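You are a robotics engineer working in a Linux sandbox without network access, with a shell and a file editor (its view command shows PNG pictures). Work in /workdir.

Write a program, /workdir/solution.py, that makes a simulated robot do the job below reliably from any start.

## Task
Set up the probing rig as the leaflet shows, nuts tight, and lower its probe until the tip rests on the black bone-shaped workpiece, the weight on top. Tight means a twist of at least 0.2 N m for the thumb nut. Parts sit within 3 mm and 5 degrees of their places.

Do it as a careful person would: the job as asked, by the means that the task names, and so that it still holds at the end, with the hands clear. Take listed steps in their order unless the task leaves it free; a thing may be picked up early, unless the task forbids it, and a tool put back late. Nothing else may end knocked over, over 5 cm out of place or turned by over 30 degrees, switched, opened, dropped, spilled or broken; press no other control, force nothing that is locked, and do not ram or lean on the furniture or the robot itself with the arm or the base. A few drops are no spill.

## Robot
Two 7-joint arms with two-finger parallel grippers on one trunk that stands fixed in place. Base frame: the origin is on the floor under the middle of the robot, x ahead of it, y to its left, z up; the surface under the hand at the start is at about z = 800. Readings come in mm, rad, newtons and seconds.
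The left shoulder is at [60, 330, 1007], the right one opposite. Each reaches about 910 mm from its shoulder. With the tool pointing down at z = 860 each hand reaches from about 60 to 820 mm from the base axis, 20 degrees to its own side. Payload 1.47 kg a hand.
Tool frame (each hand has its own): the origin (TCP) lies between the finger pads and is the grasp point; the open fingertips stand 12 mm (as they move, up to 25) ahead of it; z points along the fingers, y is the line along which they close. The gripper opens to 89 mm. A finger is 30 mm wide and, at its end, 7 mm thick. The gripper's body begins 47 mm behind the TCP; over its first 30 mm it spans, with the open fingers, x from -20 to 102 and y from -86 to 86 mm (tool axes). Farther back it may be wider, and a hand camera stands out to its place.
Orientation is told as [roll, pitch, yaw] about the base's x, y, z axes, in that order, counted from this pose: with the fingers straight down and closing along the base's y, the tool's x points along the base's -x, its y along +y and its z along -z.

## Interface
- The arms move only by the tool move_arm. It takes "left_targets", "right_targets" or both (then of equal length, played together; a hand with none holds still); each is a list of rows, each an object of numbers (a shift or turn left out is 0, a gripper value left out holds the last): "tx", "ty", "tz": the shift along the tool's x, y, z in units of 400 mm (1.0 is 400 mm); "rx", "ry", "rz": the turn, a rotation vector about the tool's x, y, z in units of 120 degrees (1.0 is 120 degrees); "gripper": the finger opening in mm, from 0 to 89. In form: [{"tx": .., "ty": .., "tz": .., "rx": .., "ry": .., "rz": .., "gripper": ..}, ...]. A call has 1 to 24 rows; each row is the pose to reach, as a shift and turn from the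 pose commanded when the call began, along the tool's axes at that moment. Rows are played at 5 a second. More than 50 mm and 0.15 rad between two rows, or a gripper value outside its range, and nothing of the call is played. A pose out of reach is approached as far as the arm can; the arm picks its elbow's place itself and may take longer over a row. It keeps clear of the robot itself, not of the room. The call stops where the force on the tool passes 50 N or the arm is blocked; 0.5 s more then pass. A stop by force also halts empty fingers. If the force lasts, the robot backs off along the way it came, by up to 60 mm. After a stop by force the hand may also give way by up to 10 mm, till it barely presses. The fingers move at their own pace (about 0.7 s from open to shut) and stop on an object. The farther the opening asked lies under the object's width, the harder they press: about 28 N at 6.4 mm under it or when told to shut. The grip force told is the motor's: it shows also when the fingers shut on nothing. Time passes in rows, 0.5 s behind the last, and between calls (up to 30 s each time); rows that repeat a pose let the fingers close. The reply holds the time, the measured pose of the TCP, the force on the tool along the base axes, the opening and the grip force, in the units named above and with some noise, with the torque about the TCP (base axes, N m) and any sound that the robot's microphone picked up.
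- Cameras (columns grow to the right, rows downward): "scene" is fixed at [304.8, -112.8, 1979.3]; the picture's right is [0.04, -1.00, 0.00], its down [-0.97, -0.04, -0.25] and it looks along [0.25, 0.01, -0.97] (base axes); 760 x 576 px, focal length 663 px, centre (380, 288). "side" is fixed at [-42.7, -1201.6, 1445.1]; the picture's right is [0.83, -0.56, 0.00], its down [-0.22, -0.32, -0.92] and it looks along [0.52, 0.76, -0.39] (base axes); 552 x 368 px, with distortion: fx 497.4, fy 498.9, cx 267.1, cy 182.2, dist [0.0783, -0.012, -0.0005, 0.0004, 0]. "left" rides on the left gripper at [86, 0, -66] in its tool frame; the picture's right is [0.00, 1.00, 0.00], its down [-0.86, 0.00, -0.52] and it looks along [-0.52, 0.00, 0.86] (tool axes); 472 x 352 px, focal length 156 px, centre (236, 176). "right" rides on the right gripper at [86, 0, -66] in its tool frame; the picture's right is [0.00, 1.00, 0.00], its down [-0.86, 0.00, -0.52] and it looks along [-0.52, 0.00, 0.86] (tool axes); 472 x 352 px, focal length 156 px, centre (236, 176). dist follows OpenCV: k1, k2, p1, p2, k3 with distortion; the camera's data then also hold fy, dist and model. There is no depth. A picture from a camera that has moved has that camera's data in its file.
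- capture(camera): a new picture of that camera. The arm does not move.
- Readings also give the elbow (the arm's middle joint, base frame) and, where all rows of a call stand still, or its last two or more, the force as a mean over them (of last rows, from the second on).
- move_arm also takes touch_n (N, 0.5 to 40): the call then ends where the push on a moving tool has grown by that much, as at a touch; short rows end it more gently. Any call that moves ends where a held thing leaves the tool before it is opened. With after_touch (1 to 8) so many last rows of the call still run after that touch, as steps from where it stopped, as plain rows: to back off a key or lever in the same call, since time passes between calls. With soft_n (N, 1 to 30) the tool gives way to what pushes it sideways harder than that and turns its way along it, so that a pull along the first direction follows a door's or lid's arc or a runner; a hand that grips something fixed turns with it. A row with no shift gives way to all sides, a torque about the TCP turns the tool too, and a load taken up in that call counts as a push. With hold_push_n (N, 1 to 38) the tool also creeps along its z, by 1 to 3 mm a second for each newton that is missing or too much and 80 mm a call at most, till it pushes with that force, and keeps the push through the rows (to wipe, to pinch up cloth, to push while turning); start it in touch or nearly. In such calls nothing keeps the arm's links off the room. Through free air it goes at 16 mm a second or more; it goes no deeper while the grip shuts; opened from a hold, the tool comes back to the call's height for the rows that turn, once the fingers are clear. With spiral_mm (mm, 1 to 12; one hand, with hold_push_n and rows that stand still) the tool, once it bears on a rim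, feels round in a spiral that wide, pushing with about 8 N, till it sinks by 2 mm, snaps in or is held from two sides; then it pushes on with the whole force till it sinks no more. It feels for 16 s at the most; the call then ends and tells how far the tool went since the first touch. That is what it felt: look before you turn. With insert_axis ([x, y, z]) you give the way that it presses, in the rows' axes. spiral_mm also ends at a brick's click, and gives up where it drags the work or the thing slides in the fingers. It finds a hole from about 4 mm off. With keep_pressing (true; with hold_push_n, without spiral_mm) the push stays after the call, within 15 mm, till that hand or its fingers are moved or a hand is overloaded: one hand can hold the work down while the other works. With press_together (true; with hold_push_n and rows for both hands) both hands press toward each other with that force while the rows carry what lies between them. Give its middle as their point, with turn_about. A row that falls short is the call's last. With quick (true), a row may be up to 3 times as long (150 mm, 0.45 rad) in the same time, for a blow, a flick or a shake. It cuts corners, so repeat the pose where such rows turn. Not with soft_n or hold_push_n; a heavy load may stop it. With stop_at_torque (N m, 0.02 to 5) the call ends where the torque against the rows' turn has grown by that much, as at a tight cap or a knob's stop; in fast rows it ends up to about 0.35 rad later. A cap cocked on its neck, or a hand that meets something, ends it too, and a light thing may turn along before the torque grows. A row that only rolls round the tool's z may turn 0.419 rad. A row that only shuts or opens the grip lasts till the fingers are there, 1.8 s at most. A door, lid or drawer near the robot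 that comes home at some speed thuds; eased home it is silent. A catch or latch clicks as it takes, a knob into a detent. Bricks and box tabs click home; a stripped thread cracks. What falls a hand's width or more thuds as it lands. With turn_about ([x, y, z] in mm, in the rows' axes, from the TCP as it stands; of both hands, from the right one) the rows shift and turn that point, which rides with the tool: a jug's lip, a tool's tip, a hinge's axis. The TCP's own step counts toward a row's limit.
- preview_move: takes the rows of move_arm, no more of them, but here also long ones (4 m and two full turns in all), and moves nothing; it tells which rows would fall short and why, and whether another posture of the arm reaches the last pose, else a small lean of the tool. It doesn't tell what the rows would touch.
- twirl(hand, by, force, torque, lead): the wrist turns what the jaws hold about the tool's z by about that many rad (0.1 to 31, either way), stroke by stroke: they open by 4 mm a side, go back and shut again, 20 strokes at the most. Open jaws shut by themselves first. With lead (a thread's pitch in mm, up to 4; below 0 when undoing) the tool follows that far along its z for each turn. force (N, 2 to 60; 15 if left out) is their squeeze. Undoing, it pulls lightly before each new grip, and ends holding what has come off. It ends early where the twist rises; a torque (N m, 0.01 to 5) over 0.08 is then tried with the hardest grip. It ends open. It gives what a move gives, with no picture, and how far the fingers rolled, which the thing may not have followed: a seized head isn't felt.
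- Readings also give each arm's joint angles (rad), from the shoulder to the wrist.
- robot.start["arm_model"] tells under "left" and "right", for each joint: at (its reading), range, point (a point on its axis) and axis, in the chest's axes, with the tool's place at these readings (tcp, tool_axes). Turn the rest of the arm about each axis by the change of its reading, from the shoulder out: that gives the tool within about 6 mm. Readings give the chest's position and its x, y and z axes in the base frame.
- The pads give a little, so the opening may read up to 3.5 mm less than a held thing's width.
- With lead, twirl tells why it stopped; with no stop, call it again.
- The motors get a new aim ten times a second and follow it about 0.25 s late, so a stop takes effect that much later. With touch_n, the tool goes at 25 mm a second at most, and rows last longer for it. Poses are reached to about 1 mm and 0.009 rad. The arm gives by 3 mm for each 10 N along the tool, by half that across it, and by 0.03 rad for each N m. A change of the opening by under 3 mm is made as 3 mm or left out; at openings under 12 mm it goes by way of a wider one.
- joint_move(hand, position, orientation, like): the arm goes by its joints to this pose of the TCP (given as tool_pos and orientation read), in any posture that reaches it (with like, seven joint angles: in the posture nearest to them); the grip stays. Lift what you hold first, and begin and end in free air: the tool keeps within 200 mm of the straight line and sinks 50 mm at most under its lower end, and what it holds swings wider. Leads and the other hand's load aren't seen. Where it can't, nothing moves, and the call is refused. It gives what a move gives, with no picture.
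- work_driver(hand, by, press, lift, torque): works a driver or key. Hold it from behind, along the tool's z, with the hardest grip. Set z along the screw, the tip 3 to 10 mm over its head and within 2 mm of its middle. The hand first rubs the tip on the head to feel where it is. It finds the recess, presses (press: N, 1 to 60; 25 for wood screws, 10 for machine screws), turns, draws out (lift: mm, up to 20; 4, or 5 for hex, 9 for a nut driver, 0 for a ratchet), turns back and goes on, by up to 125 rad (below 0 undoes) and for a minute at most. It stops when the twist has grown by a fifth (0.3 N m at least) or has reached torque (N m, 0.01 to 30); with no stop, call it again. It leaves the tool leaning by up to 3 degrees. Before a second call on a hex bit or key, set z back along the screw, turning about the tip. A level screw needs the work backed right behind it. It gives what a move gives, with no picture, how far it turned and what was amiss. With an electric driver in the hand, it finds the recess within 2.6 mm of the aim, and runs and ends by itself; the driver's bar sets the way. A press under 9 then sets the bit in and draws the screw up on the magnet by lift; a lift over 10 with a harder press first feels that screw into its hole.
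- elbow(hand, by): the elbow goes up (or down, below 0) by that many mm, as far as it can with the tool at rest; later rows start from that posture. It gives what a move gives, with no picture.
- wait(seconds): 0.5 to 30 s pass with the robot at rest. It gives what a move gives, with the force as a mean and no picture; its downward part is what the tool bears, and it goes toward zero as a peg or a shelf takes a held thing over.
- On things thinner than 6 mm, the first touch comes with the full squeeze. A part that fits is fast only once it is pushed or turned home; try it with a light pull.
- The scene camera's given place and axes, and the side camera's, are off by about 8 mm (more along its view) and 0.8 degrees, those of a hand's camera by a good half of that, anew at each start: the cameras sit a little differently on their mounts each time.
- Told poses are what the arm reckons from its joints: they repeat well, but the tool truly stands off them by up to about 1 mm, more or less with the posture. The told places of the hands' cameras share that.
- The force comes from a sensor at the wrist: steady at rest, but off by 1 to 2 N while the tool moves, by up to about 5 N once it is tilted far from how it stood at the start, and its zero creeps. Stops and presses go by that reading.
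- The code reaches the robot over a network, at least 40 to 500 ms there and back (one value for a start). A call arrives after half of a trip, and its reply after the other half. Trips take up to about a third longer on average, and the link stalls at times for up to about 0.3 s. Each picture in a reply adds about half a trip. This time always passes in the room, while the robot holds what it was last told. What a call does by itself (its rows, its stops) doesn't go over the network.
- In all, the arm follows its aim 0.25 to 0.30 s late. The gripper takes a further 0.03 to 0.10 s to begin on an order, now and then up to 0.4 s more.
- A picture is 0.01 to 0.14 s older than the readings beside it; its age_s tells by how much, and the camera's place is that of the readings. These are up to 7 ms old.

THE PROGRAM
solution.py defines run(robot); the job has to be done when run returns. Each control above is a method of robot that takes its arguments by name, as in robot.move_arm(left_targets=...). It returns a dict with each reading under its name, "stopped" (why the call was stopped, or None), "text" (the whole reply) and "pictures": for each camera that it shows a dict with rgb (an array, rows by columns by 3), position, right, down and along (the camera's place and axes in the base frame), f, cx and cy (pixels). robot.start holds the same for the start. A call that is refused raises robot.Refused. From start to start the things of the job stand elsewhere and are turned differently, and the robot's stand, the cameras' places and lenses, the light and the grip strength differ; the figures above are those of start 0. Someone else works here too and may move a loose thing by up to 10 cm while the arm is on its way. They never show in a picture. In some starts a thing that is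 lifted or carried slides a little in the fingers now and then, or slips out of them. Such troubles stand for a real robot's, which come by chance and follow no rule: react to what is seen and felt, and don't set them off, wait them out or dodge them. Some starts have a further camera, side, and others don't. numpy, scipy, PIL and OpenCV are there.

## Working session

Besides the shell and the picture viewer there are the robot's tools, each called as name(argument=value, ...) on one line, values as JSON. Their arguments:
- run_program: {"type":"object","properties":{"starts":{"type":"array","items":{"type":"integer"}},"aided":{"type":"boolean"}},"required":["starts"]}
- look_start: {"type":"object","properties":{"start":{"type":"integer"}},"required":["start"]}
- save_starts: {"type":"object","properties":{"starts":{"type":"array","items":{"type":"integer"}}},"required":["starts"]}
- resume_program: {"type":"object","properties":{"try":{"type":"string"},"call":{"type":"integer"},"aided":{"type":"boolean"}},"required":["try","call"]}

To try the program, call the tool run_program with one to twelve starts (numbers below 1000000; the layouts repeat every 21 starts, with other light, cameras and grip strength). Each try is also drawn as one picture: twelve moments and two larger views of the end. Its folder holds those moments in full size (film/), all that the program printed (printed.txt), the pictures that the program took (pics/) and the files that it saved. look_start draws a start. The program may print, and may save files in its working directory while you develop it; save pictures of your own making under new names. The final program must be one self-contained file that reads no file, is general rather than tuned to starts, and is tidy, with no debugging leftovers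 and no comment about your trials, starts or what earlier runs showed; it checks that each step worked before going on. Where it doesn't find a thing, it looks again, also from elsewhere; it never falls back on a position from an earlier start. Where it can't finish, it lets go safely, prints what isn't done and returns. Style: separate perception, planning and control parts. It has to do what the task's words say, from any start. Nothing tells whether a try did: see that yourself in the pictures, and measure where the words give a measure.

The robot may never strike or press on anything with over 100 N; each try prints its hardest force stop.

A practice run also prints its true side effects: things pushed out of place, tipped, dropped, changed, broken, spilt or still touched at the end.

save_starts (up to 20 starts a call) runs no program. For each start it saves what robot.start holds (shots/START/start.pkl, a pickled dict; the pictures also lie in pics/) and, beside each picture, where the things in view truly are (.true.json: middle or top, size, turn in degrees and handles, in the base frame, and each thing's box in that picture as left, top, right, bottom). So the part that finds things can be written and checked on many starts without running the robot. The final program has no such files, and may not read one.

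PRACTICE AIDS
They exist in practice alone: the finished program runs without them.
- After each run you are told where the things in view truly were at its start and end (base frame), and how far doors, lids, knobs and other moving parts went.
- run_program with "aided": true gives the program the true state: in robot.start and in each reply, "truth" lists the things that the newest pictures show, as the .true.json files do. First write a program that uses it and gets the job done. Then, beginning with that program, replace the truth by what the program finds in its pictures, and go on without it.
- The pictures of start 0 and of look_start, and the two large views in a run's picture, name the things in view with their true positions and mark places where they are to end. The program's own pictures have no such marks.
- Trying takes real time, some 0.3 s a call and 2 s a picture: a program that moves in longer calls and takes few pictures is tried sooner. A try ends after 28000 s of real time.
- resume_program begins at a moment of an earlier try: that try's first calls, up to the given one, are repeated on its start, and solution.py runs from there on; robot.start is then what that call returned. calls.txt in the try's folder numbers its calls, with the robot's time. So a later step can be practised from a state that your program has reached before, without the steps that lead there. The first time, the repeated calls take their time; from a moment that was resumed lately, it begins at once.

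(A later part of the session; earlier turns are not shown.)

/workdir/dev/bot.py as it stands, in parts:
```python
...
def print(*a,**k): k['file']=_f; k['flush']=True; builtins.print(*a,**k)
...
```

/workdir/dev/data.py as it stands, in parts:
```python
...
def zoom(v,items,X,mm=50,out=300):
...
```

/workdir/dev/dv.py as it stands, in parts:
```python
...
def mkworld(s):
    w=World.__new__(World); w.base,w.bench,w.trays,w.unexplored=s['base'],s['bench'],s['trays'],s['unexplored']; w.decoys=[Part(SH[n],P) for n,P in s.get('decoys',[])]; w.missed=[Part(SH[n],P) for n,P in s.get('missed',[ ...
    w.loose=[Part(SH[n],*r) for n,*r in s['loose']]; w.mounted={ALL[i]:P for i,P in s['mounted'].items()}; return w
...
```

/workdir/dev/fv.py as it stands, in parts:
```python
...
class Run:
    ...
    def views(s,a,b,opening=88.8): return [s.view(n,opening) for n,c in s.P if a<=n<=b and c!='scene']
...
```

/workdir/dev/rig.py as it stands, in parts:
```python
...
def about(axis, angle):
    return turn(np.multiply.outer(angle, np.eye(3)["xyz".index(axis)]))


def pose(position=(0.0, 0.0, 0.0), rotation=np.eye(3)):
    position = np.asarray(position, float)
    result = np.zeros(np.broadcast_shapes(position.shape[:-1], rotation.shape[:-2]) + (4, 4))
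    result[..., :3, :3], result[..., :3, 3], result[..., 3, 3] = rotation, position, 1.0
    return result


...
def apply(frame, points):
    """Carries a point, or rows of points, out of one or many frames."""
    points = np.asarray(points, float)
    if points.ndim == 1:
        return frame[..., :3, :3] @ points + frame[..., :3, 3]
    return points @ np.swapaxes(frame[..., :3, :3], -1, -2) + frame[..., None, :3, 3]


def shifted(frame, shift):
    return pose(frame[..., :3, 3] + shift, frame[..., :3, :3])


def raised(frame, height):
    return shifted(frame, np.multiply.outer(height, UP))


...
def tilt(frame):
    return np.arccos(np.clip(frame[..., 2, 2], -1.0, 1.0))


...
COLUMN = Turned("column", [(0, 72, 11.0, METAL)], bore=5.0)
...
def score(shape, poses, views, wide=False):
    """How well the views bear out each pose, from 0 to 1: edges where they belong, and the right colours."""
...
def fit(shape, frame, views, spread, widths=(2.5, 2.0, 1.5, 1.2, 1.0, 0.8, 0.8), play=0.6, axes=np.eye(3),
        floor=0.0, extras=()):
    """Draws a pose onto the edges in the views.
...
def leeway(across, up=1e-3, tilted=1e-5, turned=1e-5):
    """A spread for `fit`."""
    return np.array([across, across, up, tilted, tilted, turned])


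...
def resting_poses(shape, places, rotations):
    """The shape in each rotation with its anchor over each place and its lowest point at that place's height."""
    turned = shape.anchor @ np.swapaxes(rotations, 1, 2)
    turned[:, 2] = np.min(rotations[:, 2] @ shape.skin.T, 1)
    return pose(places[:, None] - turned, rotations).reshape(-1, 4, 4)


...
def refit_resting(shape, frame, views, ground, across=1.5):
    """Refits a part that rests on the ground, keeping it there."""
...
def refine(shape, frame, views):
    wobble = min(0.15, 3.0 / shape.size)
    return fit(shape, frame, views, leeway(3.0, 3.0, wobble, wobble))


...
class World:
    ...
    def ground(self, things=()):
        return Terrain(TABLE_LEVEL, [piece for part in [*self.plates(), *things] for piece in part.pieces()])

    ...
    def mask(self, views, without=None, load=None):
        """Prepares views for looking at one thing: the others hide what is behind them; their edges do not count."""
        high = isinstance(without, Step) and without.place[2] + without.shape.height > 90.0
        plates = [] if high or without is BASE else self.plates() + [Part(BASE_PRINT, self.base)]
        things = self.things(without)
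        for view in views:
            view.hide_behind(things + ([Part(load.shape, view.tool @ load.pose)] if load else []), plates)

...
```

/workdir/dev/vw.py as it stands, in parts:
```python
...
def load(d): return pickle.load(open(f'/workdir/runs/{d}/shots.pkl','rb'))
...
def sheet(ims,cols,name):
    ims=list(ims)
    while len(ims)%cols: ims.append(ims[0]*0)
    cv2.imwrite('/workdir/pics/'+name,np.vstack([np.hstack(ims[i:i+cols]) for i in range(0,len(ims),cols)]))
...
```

```bash
cd /workdir/dev; cat > f2.py <<'X'
from fv import *
R=Run('037_start173'); R.seat,s=pickle.load(open('f1.pkl','rb')); w=mkworld(s)
V=R.views(632,639,15); g=w.ground(); w.mask(V)
best=[]
P=resting_poses(COLUMN,np.array([[647,-85,800.]]),about('z',np.arange(36)*np.pi/36)@about('y',np.pi/2))
P=np.concatenate([shifted(P,[dx,dy,0]) for dx in range(-8,9,2) for dy in range(-8,9,2)])
sc=score(COLUMN,P,V); p=P[sc.argmax()]; print(sc.max(),apply(p,COLUMN.anchor))
f1=refit_resting(COLUMN,p,V,g); print('resting',f1.support,apply(f1.pose,COLUMN.anchor),score(COLUMN,f1.pose[None],V))
f2=refine(COLUMN,p,V); print('free',f2.support,apply(f2.pose,COLUMN.anchor),np.degrees(tilt(f2.pose)),score(COLUMN,f2.pose[None],V))
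for dz in np.arange(-8,4.1,1.): 
    f=fit(COLUMN,raised(p,dz),V,leeway(2,0.01,0.001,0.03)); print(dz,round(f.support,2),score(COLUMN,f.pose[None],V),end='; ')
c=apply(p,COLUMN.anchor)
sheet([zoom(v,it,c,50,400) for it in ([],[(COLUMN,f1.pose)]) for v in V],3,'a.png')
X
python3 f2.py
```

```text
0.33165976 [655. -91. 811.]
resting 0.33382286540140205 [653.46 -91.42 811.  ] [0.34]
free 0.3466330132769939 [653.34 -92.12 810.03] 96.66577986584751 [0.38]
-8.0 0.3 [0.31]; -7.0 0.3 [0.32]; -6.0 0.29 [0.32]; -5.0 0.3 [0.33]; -4.0 0.31 [0.35]; -3.0 0.32 [0.36]; -2.0 0.33 [0.34]; -1.0 0.33 [0.35]; 0.0 0.33 [0.33]; 1.0 0.33 [0.33]; 2.0 0.37 [0.32]; 3.0 0.37 [0.33]; 4.0 0.36 [0.33]; 
```

View /workdir/pics/a.png

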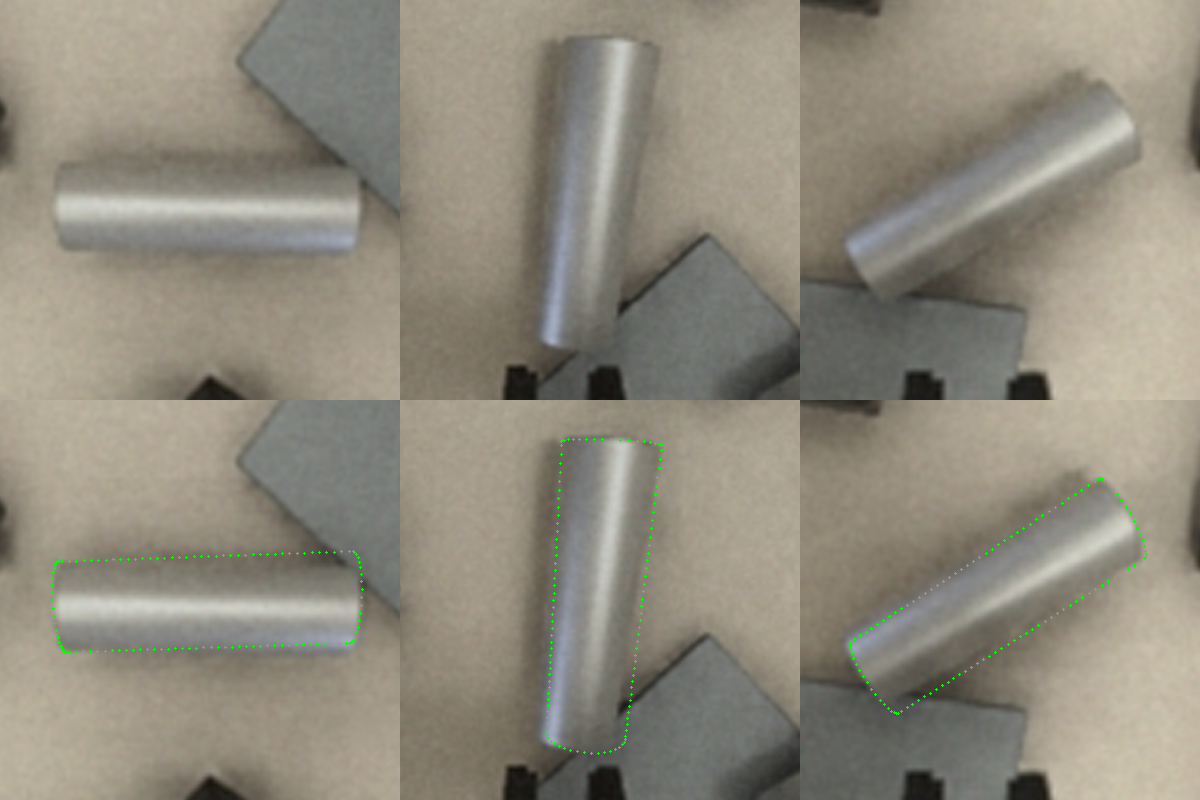

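```bash
cd /workdir && cmp solution.py dev/solution_037.py && echo same && wc -l solution.py src/*.py && cat cfg.json && ls
```

```text
same
  2905 solution.py
   197 src/a_geometry.py
   383 src/b_shapes.py
   835 src/c_perception.py
   685 src/d_planning.py
   319 src/e_control.py
   486 src/f_job.py
  5810 total
{}
build.py
cfg.json
dev
lg.py
mem.txt
mont.py
pics
runs
shots
solution.py
src
src_old_1
src_old_2
src_old_3
src_old_4
src_old_5
src_old_6
src_old_7
src_old_8
start0
summ.py
```

```bash
cd /workdir && cat src/f_job.py
```

```text
# ======================================================================================================================
# The job
# ======================================================================================================================

# Vantages are (turn from straight ahead, distance, lean); sights and areas are told for the bench's left side.
BASE_VANTAGES = [(0.0, 260.0, 0.3), (-2.2, 190.0, 0.0), (-1.2, 190.0, 0.5), (0.0, 190.0, 0.0), (1.2, 190.0, 0.5),
                 (2.2, 190.0, 0.0)]
WIDE_VANTAGES = [(-2.0, 190.0, 0.1), (-0.8, 190.0, 0.4), (0.0, 220.0, 0.0), (0.8, 190.0, 0.4), (2.0, 190.0, 0.1)]
CLOSE_VANTAGES = [(-1.3, 135.0, 0.25), (0.0, 135.0, 0.1), (1.3, 135.0, 0.25)]
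SIDE_VANTAGES = [(-1.0, 160.0, 1.2), (0.0, 160.0, 1.2), (1.0, 160.0, 1.2)]
SWEEP_VANTAGES = [(1.0, 0.1), (-1.0, 0.1), (0.3, 0.45), (-1.8, 0.3)]
TRAY_SIGHTS = [(-110, 190), (-10, 190), (85, 190), (85, 330), (-10, 330), (-110, 330),
               (-110, 470), (-10, 470), (85, 470)]
OUTER_SIGHTS = [(40, 560), (-130, 580), (-270, 500), (-270, 340), (-270, 180), (-270, 30),
                (-130, 30), (10, 30), (140, 60)]
TRAY_AREA, WHOLE_AREA = ((-200.0, 150.0), (60.0, 600.0)), ((-370.0, 200.0), (-40.0, 660.0))
MOST_SETBACKS, MOST_ACTIONS, MOST_DRAGS = 9, 45, 3

# How far the bare probe may lean and the weight may stand off its place, by the number of times that they were righted.
LEAN_LIMITS = ([0, 3, 6], np.radians([3.0, 3.6, 4.5]))
OFFSET_LIMITS = ([0, 9, 16, 22, 26], [1.9, 2.0, 2.4, 3.0, 7.0])
LADEN_LEAN = np.radians(7.5)


class Job:
    """Carries out the leaflet's steps, one hand at a time."""

    def __init__(self, robot):
        self.robot = robot
        self.troubles = (Setback, robot.Refused)
        self.hands = [Hand(robot, "left"), Hand(robot, "right")]
        self.hand = self.hands[0]
        self.world = self.planner = self.move = self.stance = self.base_home = self.first_scene = None
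        self.tightened, self.first_things, self.allowance = [], [], np.zeros(3)
        self.drags = self.truings = self.stirrings = self.sweeps = 0

    def take_turn(self, hand):
        """Gets the other hand out of the way."""
        for other in self.hands:
            if other is not hand:
                other.park(self.world.terrain())
        self.hand = hand
        return hand

    # Looking

    def take_bearings(self):
        """Finds the bench, the base, the true seats of the hands' cameras, the trays and the parts."""
        for overview in self.overviews():
            try:
                self.world = World(overview)
                for side, hand in enumerate(self.hands):
                    self.survey_side(side, self.find_base(self.take_turn(hand)))
            except self.troubles as trouble:
                print(f"Looking again: {trouble}")
                continue
            self.world.unexplored, self.first_things = [], self.world.snapshot()
            self.planner = Planner(self.world, [hand.arm for hand in self.hands])
            self.base_home = self.world.base[:3, 3]
            return
        raise Setback("the bench and the base were not made out")

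    def overviews(self):
        """Views of the whole bench: from the scene camera, then from each hand held high."""
        unknown = Terrain(TABLE_LEVEL + 170.0, [])
        self.first_scene = self.overview(unknown)
        yield self.first_scene
        for looker in (*self.hands, None):
            yield self.overview(unknown, looker)

    def overview(self, terrain, looker=None):
        for hand in sorted(self.hands, key=lambda hand: hand is not self.hand):
            hand.park(terrain)
        if looker:
            looker.look_from(terrain, np.array([560.0, 0.0, TABLE_LEVEL]), [(0.0, 430.0, 0.3)])
        camera = looker.name if looker else "scene"
        picture = self.robot.capture(camera=camera)["pictures"][camera]
        return View(picture, told_camera(picture))

    def find_base(self, hand):
        """Looks at the base from all round, which also shows how the hand's camera sits."""
        world = self.world
        hand.seat = np.eye(4)
        views = hand.look_from(world.terrain(), world.base[:3, 3], BASE_VANTAGES)
        if len(views) < 3:
            raise Setback("the base is out of reach")
        first = find_print(views[0], world.base, 35.0, np.radians([-3.0, 0.0, 3.0, 177.0, 180.0, 183.0]))
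        guess = pose([*first.pose[:2, 3], world.base[2, 3]], about("z", heading(first.pose)))
        fits = [first] + [find_print(view, guess, 25.0, np.zeros(1)) for view in views[1:]]
        sightings = [(view, found) for view, found in zip(views, fits) if found.support > 0.3]
        if len(sightings) < 3:
            raise Setback("the base's pattern was not made out")
        world.base, hand.seat = calibrate(sightings, guess)
        for view in views:
            view.correct(hand.seat)
        return views

    def look_over(self, side, sights):
        hand, terrain, views = self.take_turn(self.hands[side]), self.world.terrain(), []
        for k, (x, y) in enumerate(sights):
            target = apply(self.world.bench, [x, (1 - 2 * side) * y, 10.0])
            turned, lean = SWEEP_VANTAGES[self.sweeps % len(SWEEP_VANTAGES)]
            views += hand.look_from(terrain, target, [(turned if k % 2 else -turned, 180.0, lean)])
        return views

    def survey_side(self, side, views):
        """Finds one tray and the parts that belong on it, looking further afield for any that are not near it."""
        world = self.world
        views = views + self.look_over(side, TRAY_SIGHTS)
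        world.trays[side] = find_plate(TRAY, views, world.bench @ pose([*TRAY_PLACES[side], 0.0]), 70.0, 0.15).pose
        if side == 0:
            world.bench = find_plate(BOARD, views, world.bench, 45.0, 0.05).pose
        else:
            world.missed.append(world.probe_in_tube())
        for sights, area in (([], TRAY_AREA), (OUTER_SIGHTS, WHOLE_AREA)):
            if any(world.lacking(shape) for shape in TRAY_PARTS[side]):
                views += self.look_over(side, sights)
                for shape in TRAY_PARTS[side]:
                    world.search(shape, views, world.table_points(side, area))
        world.clear_missed(STEPS[0], views)

    def look_round(self, spot, vantages):
        """Views of a spot by the nearer hand, and by the other if those are too few."""
        views = []
        for hand in sorted(self.hands, key=lambda hand: apart(hand.arm.shoulder, spot) - 60.0 * (hand is self.hand)):
            if len(views) < 3:
                views += self.take_turn(hand).look_from(self.world.terrain(), spot, vantages)
        if not views:
            raise Setback("a place cannot be looked at")
        return views

    def examine(self, step, part):
        """Finds a doubtful part anew in close views."""
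        part.examined = True
        views = self.look_round(part.centre, CLOSE_VANTAGES)
        self.world.miss(part)
        self.world.review(step, views, part.centre, 35.0)
        if not any(apart(other.centre, part.centre) < 45.0 for other in self.world.at_hand(part.shape)):
            self.world.decoys.append(part)

    def seek(self, step):
        """Looks for a step's part wherever the scene camera shows something new, and then all over the table."""
        world = self.world
        with world.unsure_of(step):
            self.hand.rise(world.terrain())
            scene = self.overview(world.terrain())
        spots = [spot for spot in changed_places(self.first_scene, scene, self.first_things + world.snapshot())
                 if world.on_table(spot, -10.0)
                 and min(apart(spot, hand.arm.shoulder) for hand in self.hands) < FARTHEST_REACH]
        for spot in spots[:4]:
            if not world.at_hand(step.shape):
                with contextlib.suppress(Setback):
                    self.recover(step, spot)
        if step not in world.mounted and not world.at_hand(step.shape):
            self.sweep(step)

    def sweep(self, step):
        """Searches the whole table for a step's part, at last also taking faint signs and parts that lie on others."""
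        world = self.world
        self.sweeps += 1
        with world.unsure_of(step):
            self.hand.rise(world.terrain())
            sides = [self.look_over(side, TRAY_SIGHTS + OUTER_SIGHTS) for side in range(2)]
        for (least, on_top), (side, views) in itertools.product(
                [(World.SURE, False), (World.LIKELY, False), (World.LIKELY, True), (0.26, False)], enumerate(sides)):
            if not world.at_hand(step.shape):
                world.search(step.shape, views, world.table_points(side, WHOLE_AREA), least, on_top)
        world.clear_missed(step, sides[0] + sides[1])
        if not world.at_hand(step.shape):
            world.decoys = [decoy for decoy in world.decoys if decoy.shape is not step.shape]
            raise Setback(f"the {step.shape.name} was not found", world.goal(step)[:3, 3])

    # Handling

    def draw_base_near(self, step):
        """Drags the base a little way by a stud whose nut could not be turned where it stands; tells whether it did."""
        world = self.world
        if self.drags >= MOST_DRAGS or not any(mate in STUDS for mate in step.mates):
            return False
        if (way := self.planner.drawing_near(LONGEST_DRAG - apart(world.base[:3, 3], self.base_home))) is None:
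            return False
        self.drags += 1
        number, stance, pull = way
        hand = self.take_turn(self.hands[number])
        hand.grip(WIDE_OPEN)
        over = hand.lift_to_clear(stance.tool, world.base[2, 3] + STUD_HEIGHT)
        hand.hover(world.terrain(), stance, over)
        hand.glide(raised(stance.tool, over))
        hand.glide(stance.tool)
        hand.drag(pull)
        world.base = shifted(world.base, (hand.tool[:3, 3] - stance.tool[:3, 3]) * [1.0, 1.0, 0.0])
        hand.glide(raised(hand.aim, over))
        self.recover(step, world.base[:3, 3])
        return True

    def nudge(self, step, part):
        """Draws a part that cannot be grasped where it lies towards more room, and looks where it has got to."""
        world = self.world
        number, self.stance, shift = self.planner.nudging(part)
        hand, tool = self.take_turn(self.hands[number]), self.stance.tool
        hand.grip(0.0)
        hand.hover(world.terrain(), self.stance, 30.0)
        hand.glide(raised(tool, 12.0))
        met = hand.nudge(tool, shift)
        moved = (hand.tool[:3, 3] - tool[:3, 3]) * [1.0, 1.0, 0.0]
        part.pose = shifted(part.pose, moved)
        world.miss(part, decoy=not met)
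        hand.glide(raised(hand.aim, 20.0), 20.0)
        if not met:
            raise Setback(f"the fingers did not meet the {part.shape.name}", part.centre)
        self.recover(step, part.centre - moved / 2)

    def pick(self, hand, part, move):
        """Takes a part if two looks on the way down show that it is where it was; tells whether it did."""
        world, self.move, self.stance, planned = self.world, move, move.pick, part.centre
        relative = inverse(part.pose) @ move.pick.tool
        hand.grip(move.width + PICK_GAP)
        over = hand.lift_to_clear(move.pick.tool, part.skin[:, 2].max())
        hand.hover(world.terrain(), move.pick, over + 35.0)
        views = []
        for _ in range(2):
            views.append(hand.look())
            neighbours = [other for other in world.loose if not other.examined and other is not part]
            for missing in world.gone(neighbours, views) if world.follow_part(part, views) else [part]:
                world.miss(missing)
                raise Setback(f"the {missing.shape.name} is not where it was", missing.centre)
            if apart(part.centre, planned) > 6.0:
                hand.rise(world.terrain())
                return False
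            hand.glide(raised(part.pose @ relative, over))
        tool = part.pose @ relative
        if hand.feel(tool):
            hand.line(raised(hand.aim, 0.7))
        short = inverse(hand.tool) @ tool
        load = Part(part.shape, shifted(move.hold, short[:3, 3] * [1.0, 0.0, 1.0]))
        if short[2, 3] > 5.0 or not hand.take(load, move.width):
            world.miss(part, decoy=hand.opening < 3.0)
            raise Setback(f"the fingers did not get hold of the {part.shape.name}", part.centre)
        world.loose.remove(part)
        hand.rise(world.terrain(), max(20.0, move.source.depth + 8.0))
        return True

    def carry(self, hand, move):
        """Brings the load over its target and checks how it sits in the fingers; gives the views taken on the way."""
        self.stance = move.place
        hand.hover(self.world.terrain(), move.place, move.target.depth + 45.0)
        views = [hand.look()]
        hand.glide(raised(move.place.tool, move.target.depth + 20.0))
        views.append(hand.look())
        hand.load.pose = self.world.follow_load(hand.load, views, move.pick.tool[2, :3])
        return views

    def put_down(self, hand, move):
        world, shape = self.world, hand.load.shape
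        self.carry(hand, move)
        tool = move.placing(move.target.frame, hand.load.pose)
        hand.glide(raised(tool, move.target.depth + 12.0))
        hand.feel(raised(tool, -4.0), 2.5, 1.5)
        frame = settled(shape, hand.tool @ hand.load.pose, world.ground())
        world.loose.append(Part(shape, frame, examined=move.target.gap < TIPPING_GAP))
        hand.let_go(move.target.gap)
        hand.rise(world.terrain(), 20.0)

    def mount(self, hand, move, step):
        """Sets the load in its place, and looks whether it stays there."""
        world = self.world
        views = self.carry(hand, move)
        if not world.follow_base(views, hand.load):
            raise Setback("the base is not where it was", world.base[:3, 3])
        world.follow_mates(step, views, hand.load)
        tool = move.placing(world.goal(step), hand.load.pose)
        hand.glide(raised(tool, step.stroke + 12.0))
        if step.sways:
            hand.dab_home(dab_targets(tool, hand.load), step.stroke)
        else:
            hand.slide_home(raised(tool, step.thread), step.stroke - step.thread)
        if step.thread and move.source.grasps.axial[move.grasp]:
            hand.screw(max(0.0, ROLL_RANGE - hand.rolled))
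        placed = Part(step.shape, raised(world.goal(step), step.thread))
        world.missed.append(placed)
        hand.let_go()
        views = [hand.look()]
        hand.rise(world.terrain(), 35.0)
        views.append(hand.look())
        if step.sways:
            views += self.look_round(apply(world.base, GUIDE_CENTRE), SIDE_VANTAGES)
        world.follow_base(views)
        found = world.find_on_place(step, views)
        if found.support < World.PRESENT or not world.in_place(step, found.pose):
            raise Setback(f"the {step.shape.name} is not seen in its place", world.goal(step)[:3, 3])
        world.missed.remove(placed)
        world.mounted[step] = inverse(world.base) @ found.pose
        world.follow_swaying(views)

    def true_up(self, step):
        """Sets the probe upright in its guide, after taking off what lies on it."""
        world = self.world
        for later in [other for other in world.mounted if step in other.mates]:
            world.loose.append(Part(later.shape, world.base @ world.mounted.pop(later), examined=True))
        if in_the_way := world.in_the_way(step):
            self.shift(step, in_the_way[0], self.planner.clearing(in_the_way[0]), False)
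            return
        self.truings += 1
        with self.hand_round(step) as correction:
            self.hand.true_up(6.0 + 12.0 * (tilt(world.mounted[step]) > 0.12), correction)

    def centre(self, step):
        """Brings the weight nearer to the guide's axis, aiming beside it to allow for how it came to rest before."""
        self.stirrings += 1
        with self.hand_round(step) as correction:
            self.hand.stir(shifted(correction, self.allowance))
        offset = self.world.offset(step)
        excess = np.clip(np.linalg.norm(offset) - 2.0, 0.0, 2.0)
        self.allowance = 0.85 * self.allowance - 0.45 * excess * unit(offset)

    @contextlib.contextmanager
    def hand_round(self, step):
        """Has an open hand round a swaying part, giving the motion that would right it; then looks how it leans."""
        world = self.world
        move = self.planner.on_the_spot(step)
        hand, self.stance = self.take_turn(self.hands[move.arm]), move.place
        hand.grip(move.width + SWAYING_GAP)
        over = hand.lift_to_clear(move.place.tool, world.goal(step)[2, 3] + step.shape.height)
        hand.hover(world.terrain(), move.place, over)
        world.follow_base([hand.look()])
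        upright = world.upright(step)
        tool = move.placing(upright, move.hold)
        hand.glide(raised(tool, over))
        hand.glide(tool)
        yield righting(step.shape, world.base @ world.mounted[step], upright, tool[:3, 1])
        hand.glide(raised(hand.aim, over))
        hand.rise(world.terrain())
        views = self.look_round(apply(world.base, GUIDE_CENTRE), SIDE_VANTAGES)
        world.follow_base(views)
        world.follow_swaying(views)

    def tighten(self, step):
        """Screws a nut down to its seat and makes it tight."""
        world = self.world
        move = self.planner.on_the_spot(step)
        hand, self.stance = self.take_turn(self.hands[move.arm]), move.place
        hand.grip(NUT_OPENING)
        hand.hover(world.terrain(), move.place, 45.0)
        if not world.follow_base([hand.look()]):
            raise Setback("the base is not where it was", world.base[:3, 3])
        tool = move.placing(world.goal(step), move.hold)
        hand.glide(raised(tool, 25.0))
        hand.glide(tool)
        hand.run_down(tool[:3, 3], step.thread)
        hand.glide(raised(hand.aim, 30.0))
        hand.grip(0.0)
        top = apply(world.goal(step), NUT.height * UP) - finger_reach(0.0) * tool[:3, 2]
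        twist = 0.0
        for _ in range(3):
            if twist < 1.3 * TIGHT:
                twist = max(twist, hand.wring(top))
        if twist < 1.1 * TIGHT:
            raise Setback(f"the nut bore only {twist:.2f} N m")
        world.mounted[step] = pose(step.place)
        self.tightened.append(step)
        hand.rise(world.terrain(), 20.0)

    # Getting on

    def finished(self, step):
        if not self.world or step not in self.world.mounted:
            return False
        if step.shape is PROBE and not any(step in other.mates for other in self.world.mounted):
            return tilt(self.world.mounted[step]) < np.interp(self.truings, *LEAN_LIMITS)
        if step.shape is PROBE:
            return tilt(self.world.mounted[step]) < LADEN_LEAN
        if step.shape is WEIGHT:
            return np.linalg.norm(self.world.offset(step)) < np.interp(self.stirrings, *OFFSET_LIMITS)
        return not step.thread or step in self.tightened

    def lack(self, step):
        """What an unfinished step still needs, in words."""
        if not self.world or step not in self.world.mounted:
            return f"placing a {step.shape.name}"
        return f"tightening a {step.shape.name}" if step.thread else f"setting the {step.shape.name} upright"

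    def due(self):
        return next((step for step in STEPS if not self.finished(step)), None)

    def shift(self, step, part, move, direct):
        """Takes a part directly to a step's place or to a rest or, where there is no move for it, nudges it."""
        try:
            if move is None:
                self.nudge(step, part)
            elif self.pick(self.take_turn(self.hands[move.arm]), part, move):
                if direct:
                    self.mount(self.hand, move, step)
                else:
                    self.put_down(self.hand, move)
        except Setback as setback:
            at_fault = setback.spot is None or apart(setback.spot, part.centre) < 1.0
            if at_fault and part in self.world.loose and part.support < World.SURE:
                self.world.miss(part, decoy=True)
            raise

    def advance(self, step):
        """Does the next thing that the step needs."""
        world, self.stance = self.world, None
        if step in world.mounted and step.thread:
            self.tighten(step)
        elif step in world.mounted and step.shape is PROBE:
            self.true_up(step)
        elif step in world.mounted:
            self.centre(step)
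        elif world.doubtful():
            self.examine(step, min(world.doubtful(), key=lambda part: apart(part.centre, self.hand.tool[:3, 3])))
        elif not world.at_hand(step.shape):
            self.seek(step)
        elif not self.draw_base_near(step):
            self.shift(step, *self.planner.next_move(step))

    def unload(self):
        """Sets aside what the hand holds or, if that fails, sets it down where it is."""
        hand = self.hand
        try:
            hand.loosen()
            if hand.load:
                depth = -self.world.terrain().headroom(apply(hand.tool, hand.load.skin), 9.0)
                hand.rise(self.world.terrain(), depth + 10.0)
                self.put_down(hand, self.planner.cut_short(self.move))
        except self.troubles:
            if hand.load:
                hand.set_down()

    def recover(self, step, spot):
        """Frees the hand, and finds anew what lies round the spot where something went wrong."""
        world = self.world
        spot = np.r_[spot[:2], world.ground().height(spot) + 15.0]
        self.unload()
        with world.unsure_of(step, spot):
            self.hand.rise(world.terrain())
            views = self.look_round(spot, WIDE_VANTAGES)
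        world.review(step, views, spot, 150.0)

    def do(self, step):
        """Works at a step for as long as it is due, starting afresh after each setback."""
        setbacks, spot = 0, None
        for _ in range(MOST_ACTIONS):
            try:
                if spot is not None:
                    self.recover(step, spot)
                    spot = None
                if step is not self.due():
                    return
                self.advance(step)
            except self.troubles as trouble:
                setbacks += 1
                if setbacks > MOST_SETBACKS:
                    raise
                print(f"Trying again: {trouble}")
                if self.stance:
                    self.planner.shunned.append(self.stance.tool)
                if spot is None:
                    spot = getattr(trouble, "spot", None)
                    spot = self.hand.tool[:3, 3] if spot is None else spot
        raise Setback(f"the {step.shape.name} did not get to its place")

    def retire(self):
        """Lets go of anything that is still held, and takes the hands clear."""
        try:
            self.unload()
            self.hand.rise(self.world.terrain())
            for hand in sorted(self.hands, key=lambda hand: hand is not self.hand):
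                hand.park(self.world.terrain())
        except self.troubles as trouble:
            print(f"The hands may not be clear: {trouble}")


def run(robot):
    job = Job(robot)
    try:
        job.take_bearings()
        for _ in range(len(STEPS) + 8):
            if step := job.due():
                job.do(step)
    except job.troubles as trouble:
        print(f"Giving up: {trouble}")
    if job.world:
        job.retire()
    left = [job.lack(step) for step in STEPS if not job.finished(step)]
    print("Not done: " + ", ".join(left) if left else "The rig is set up.")
```

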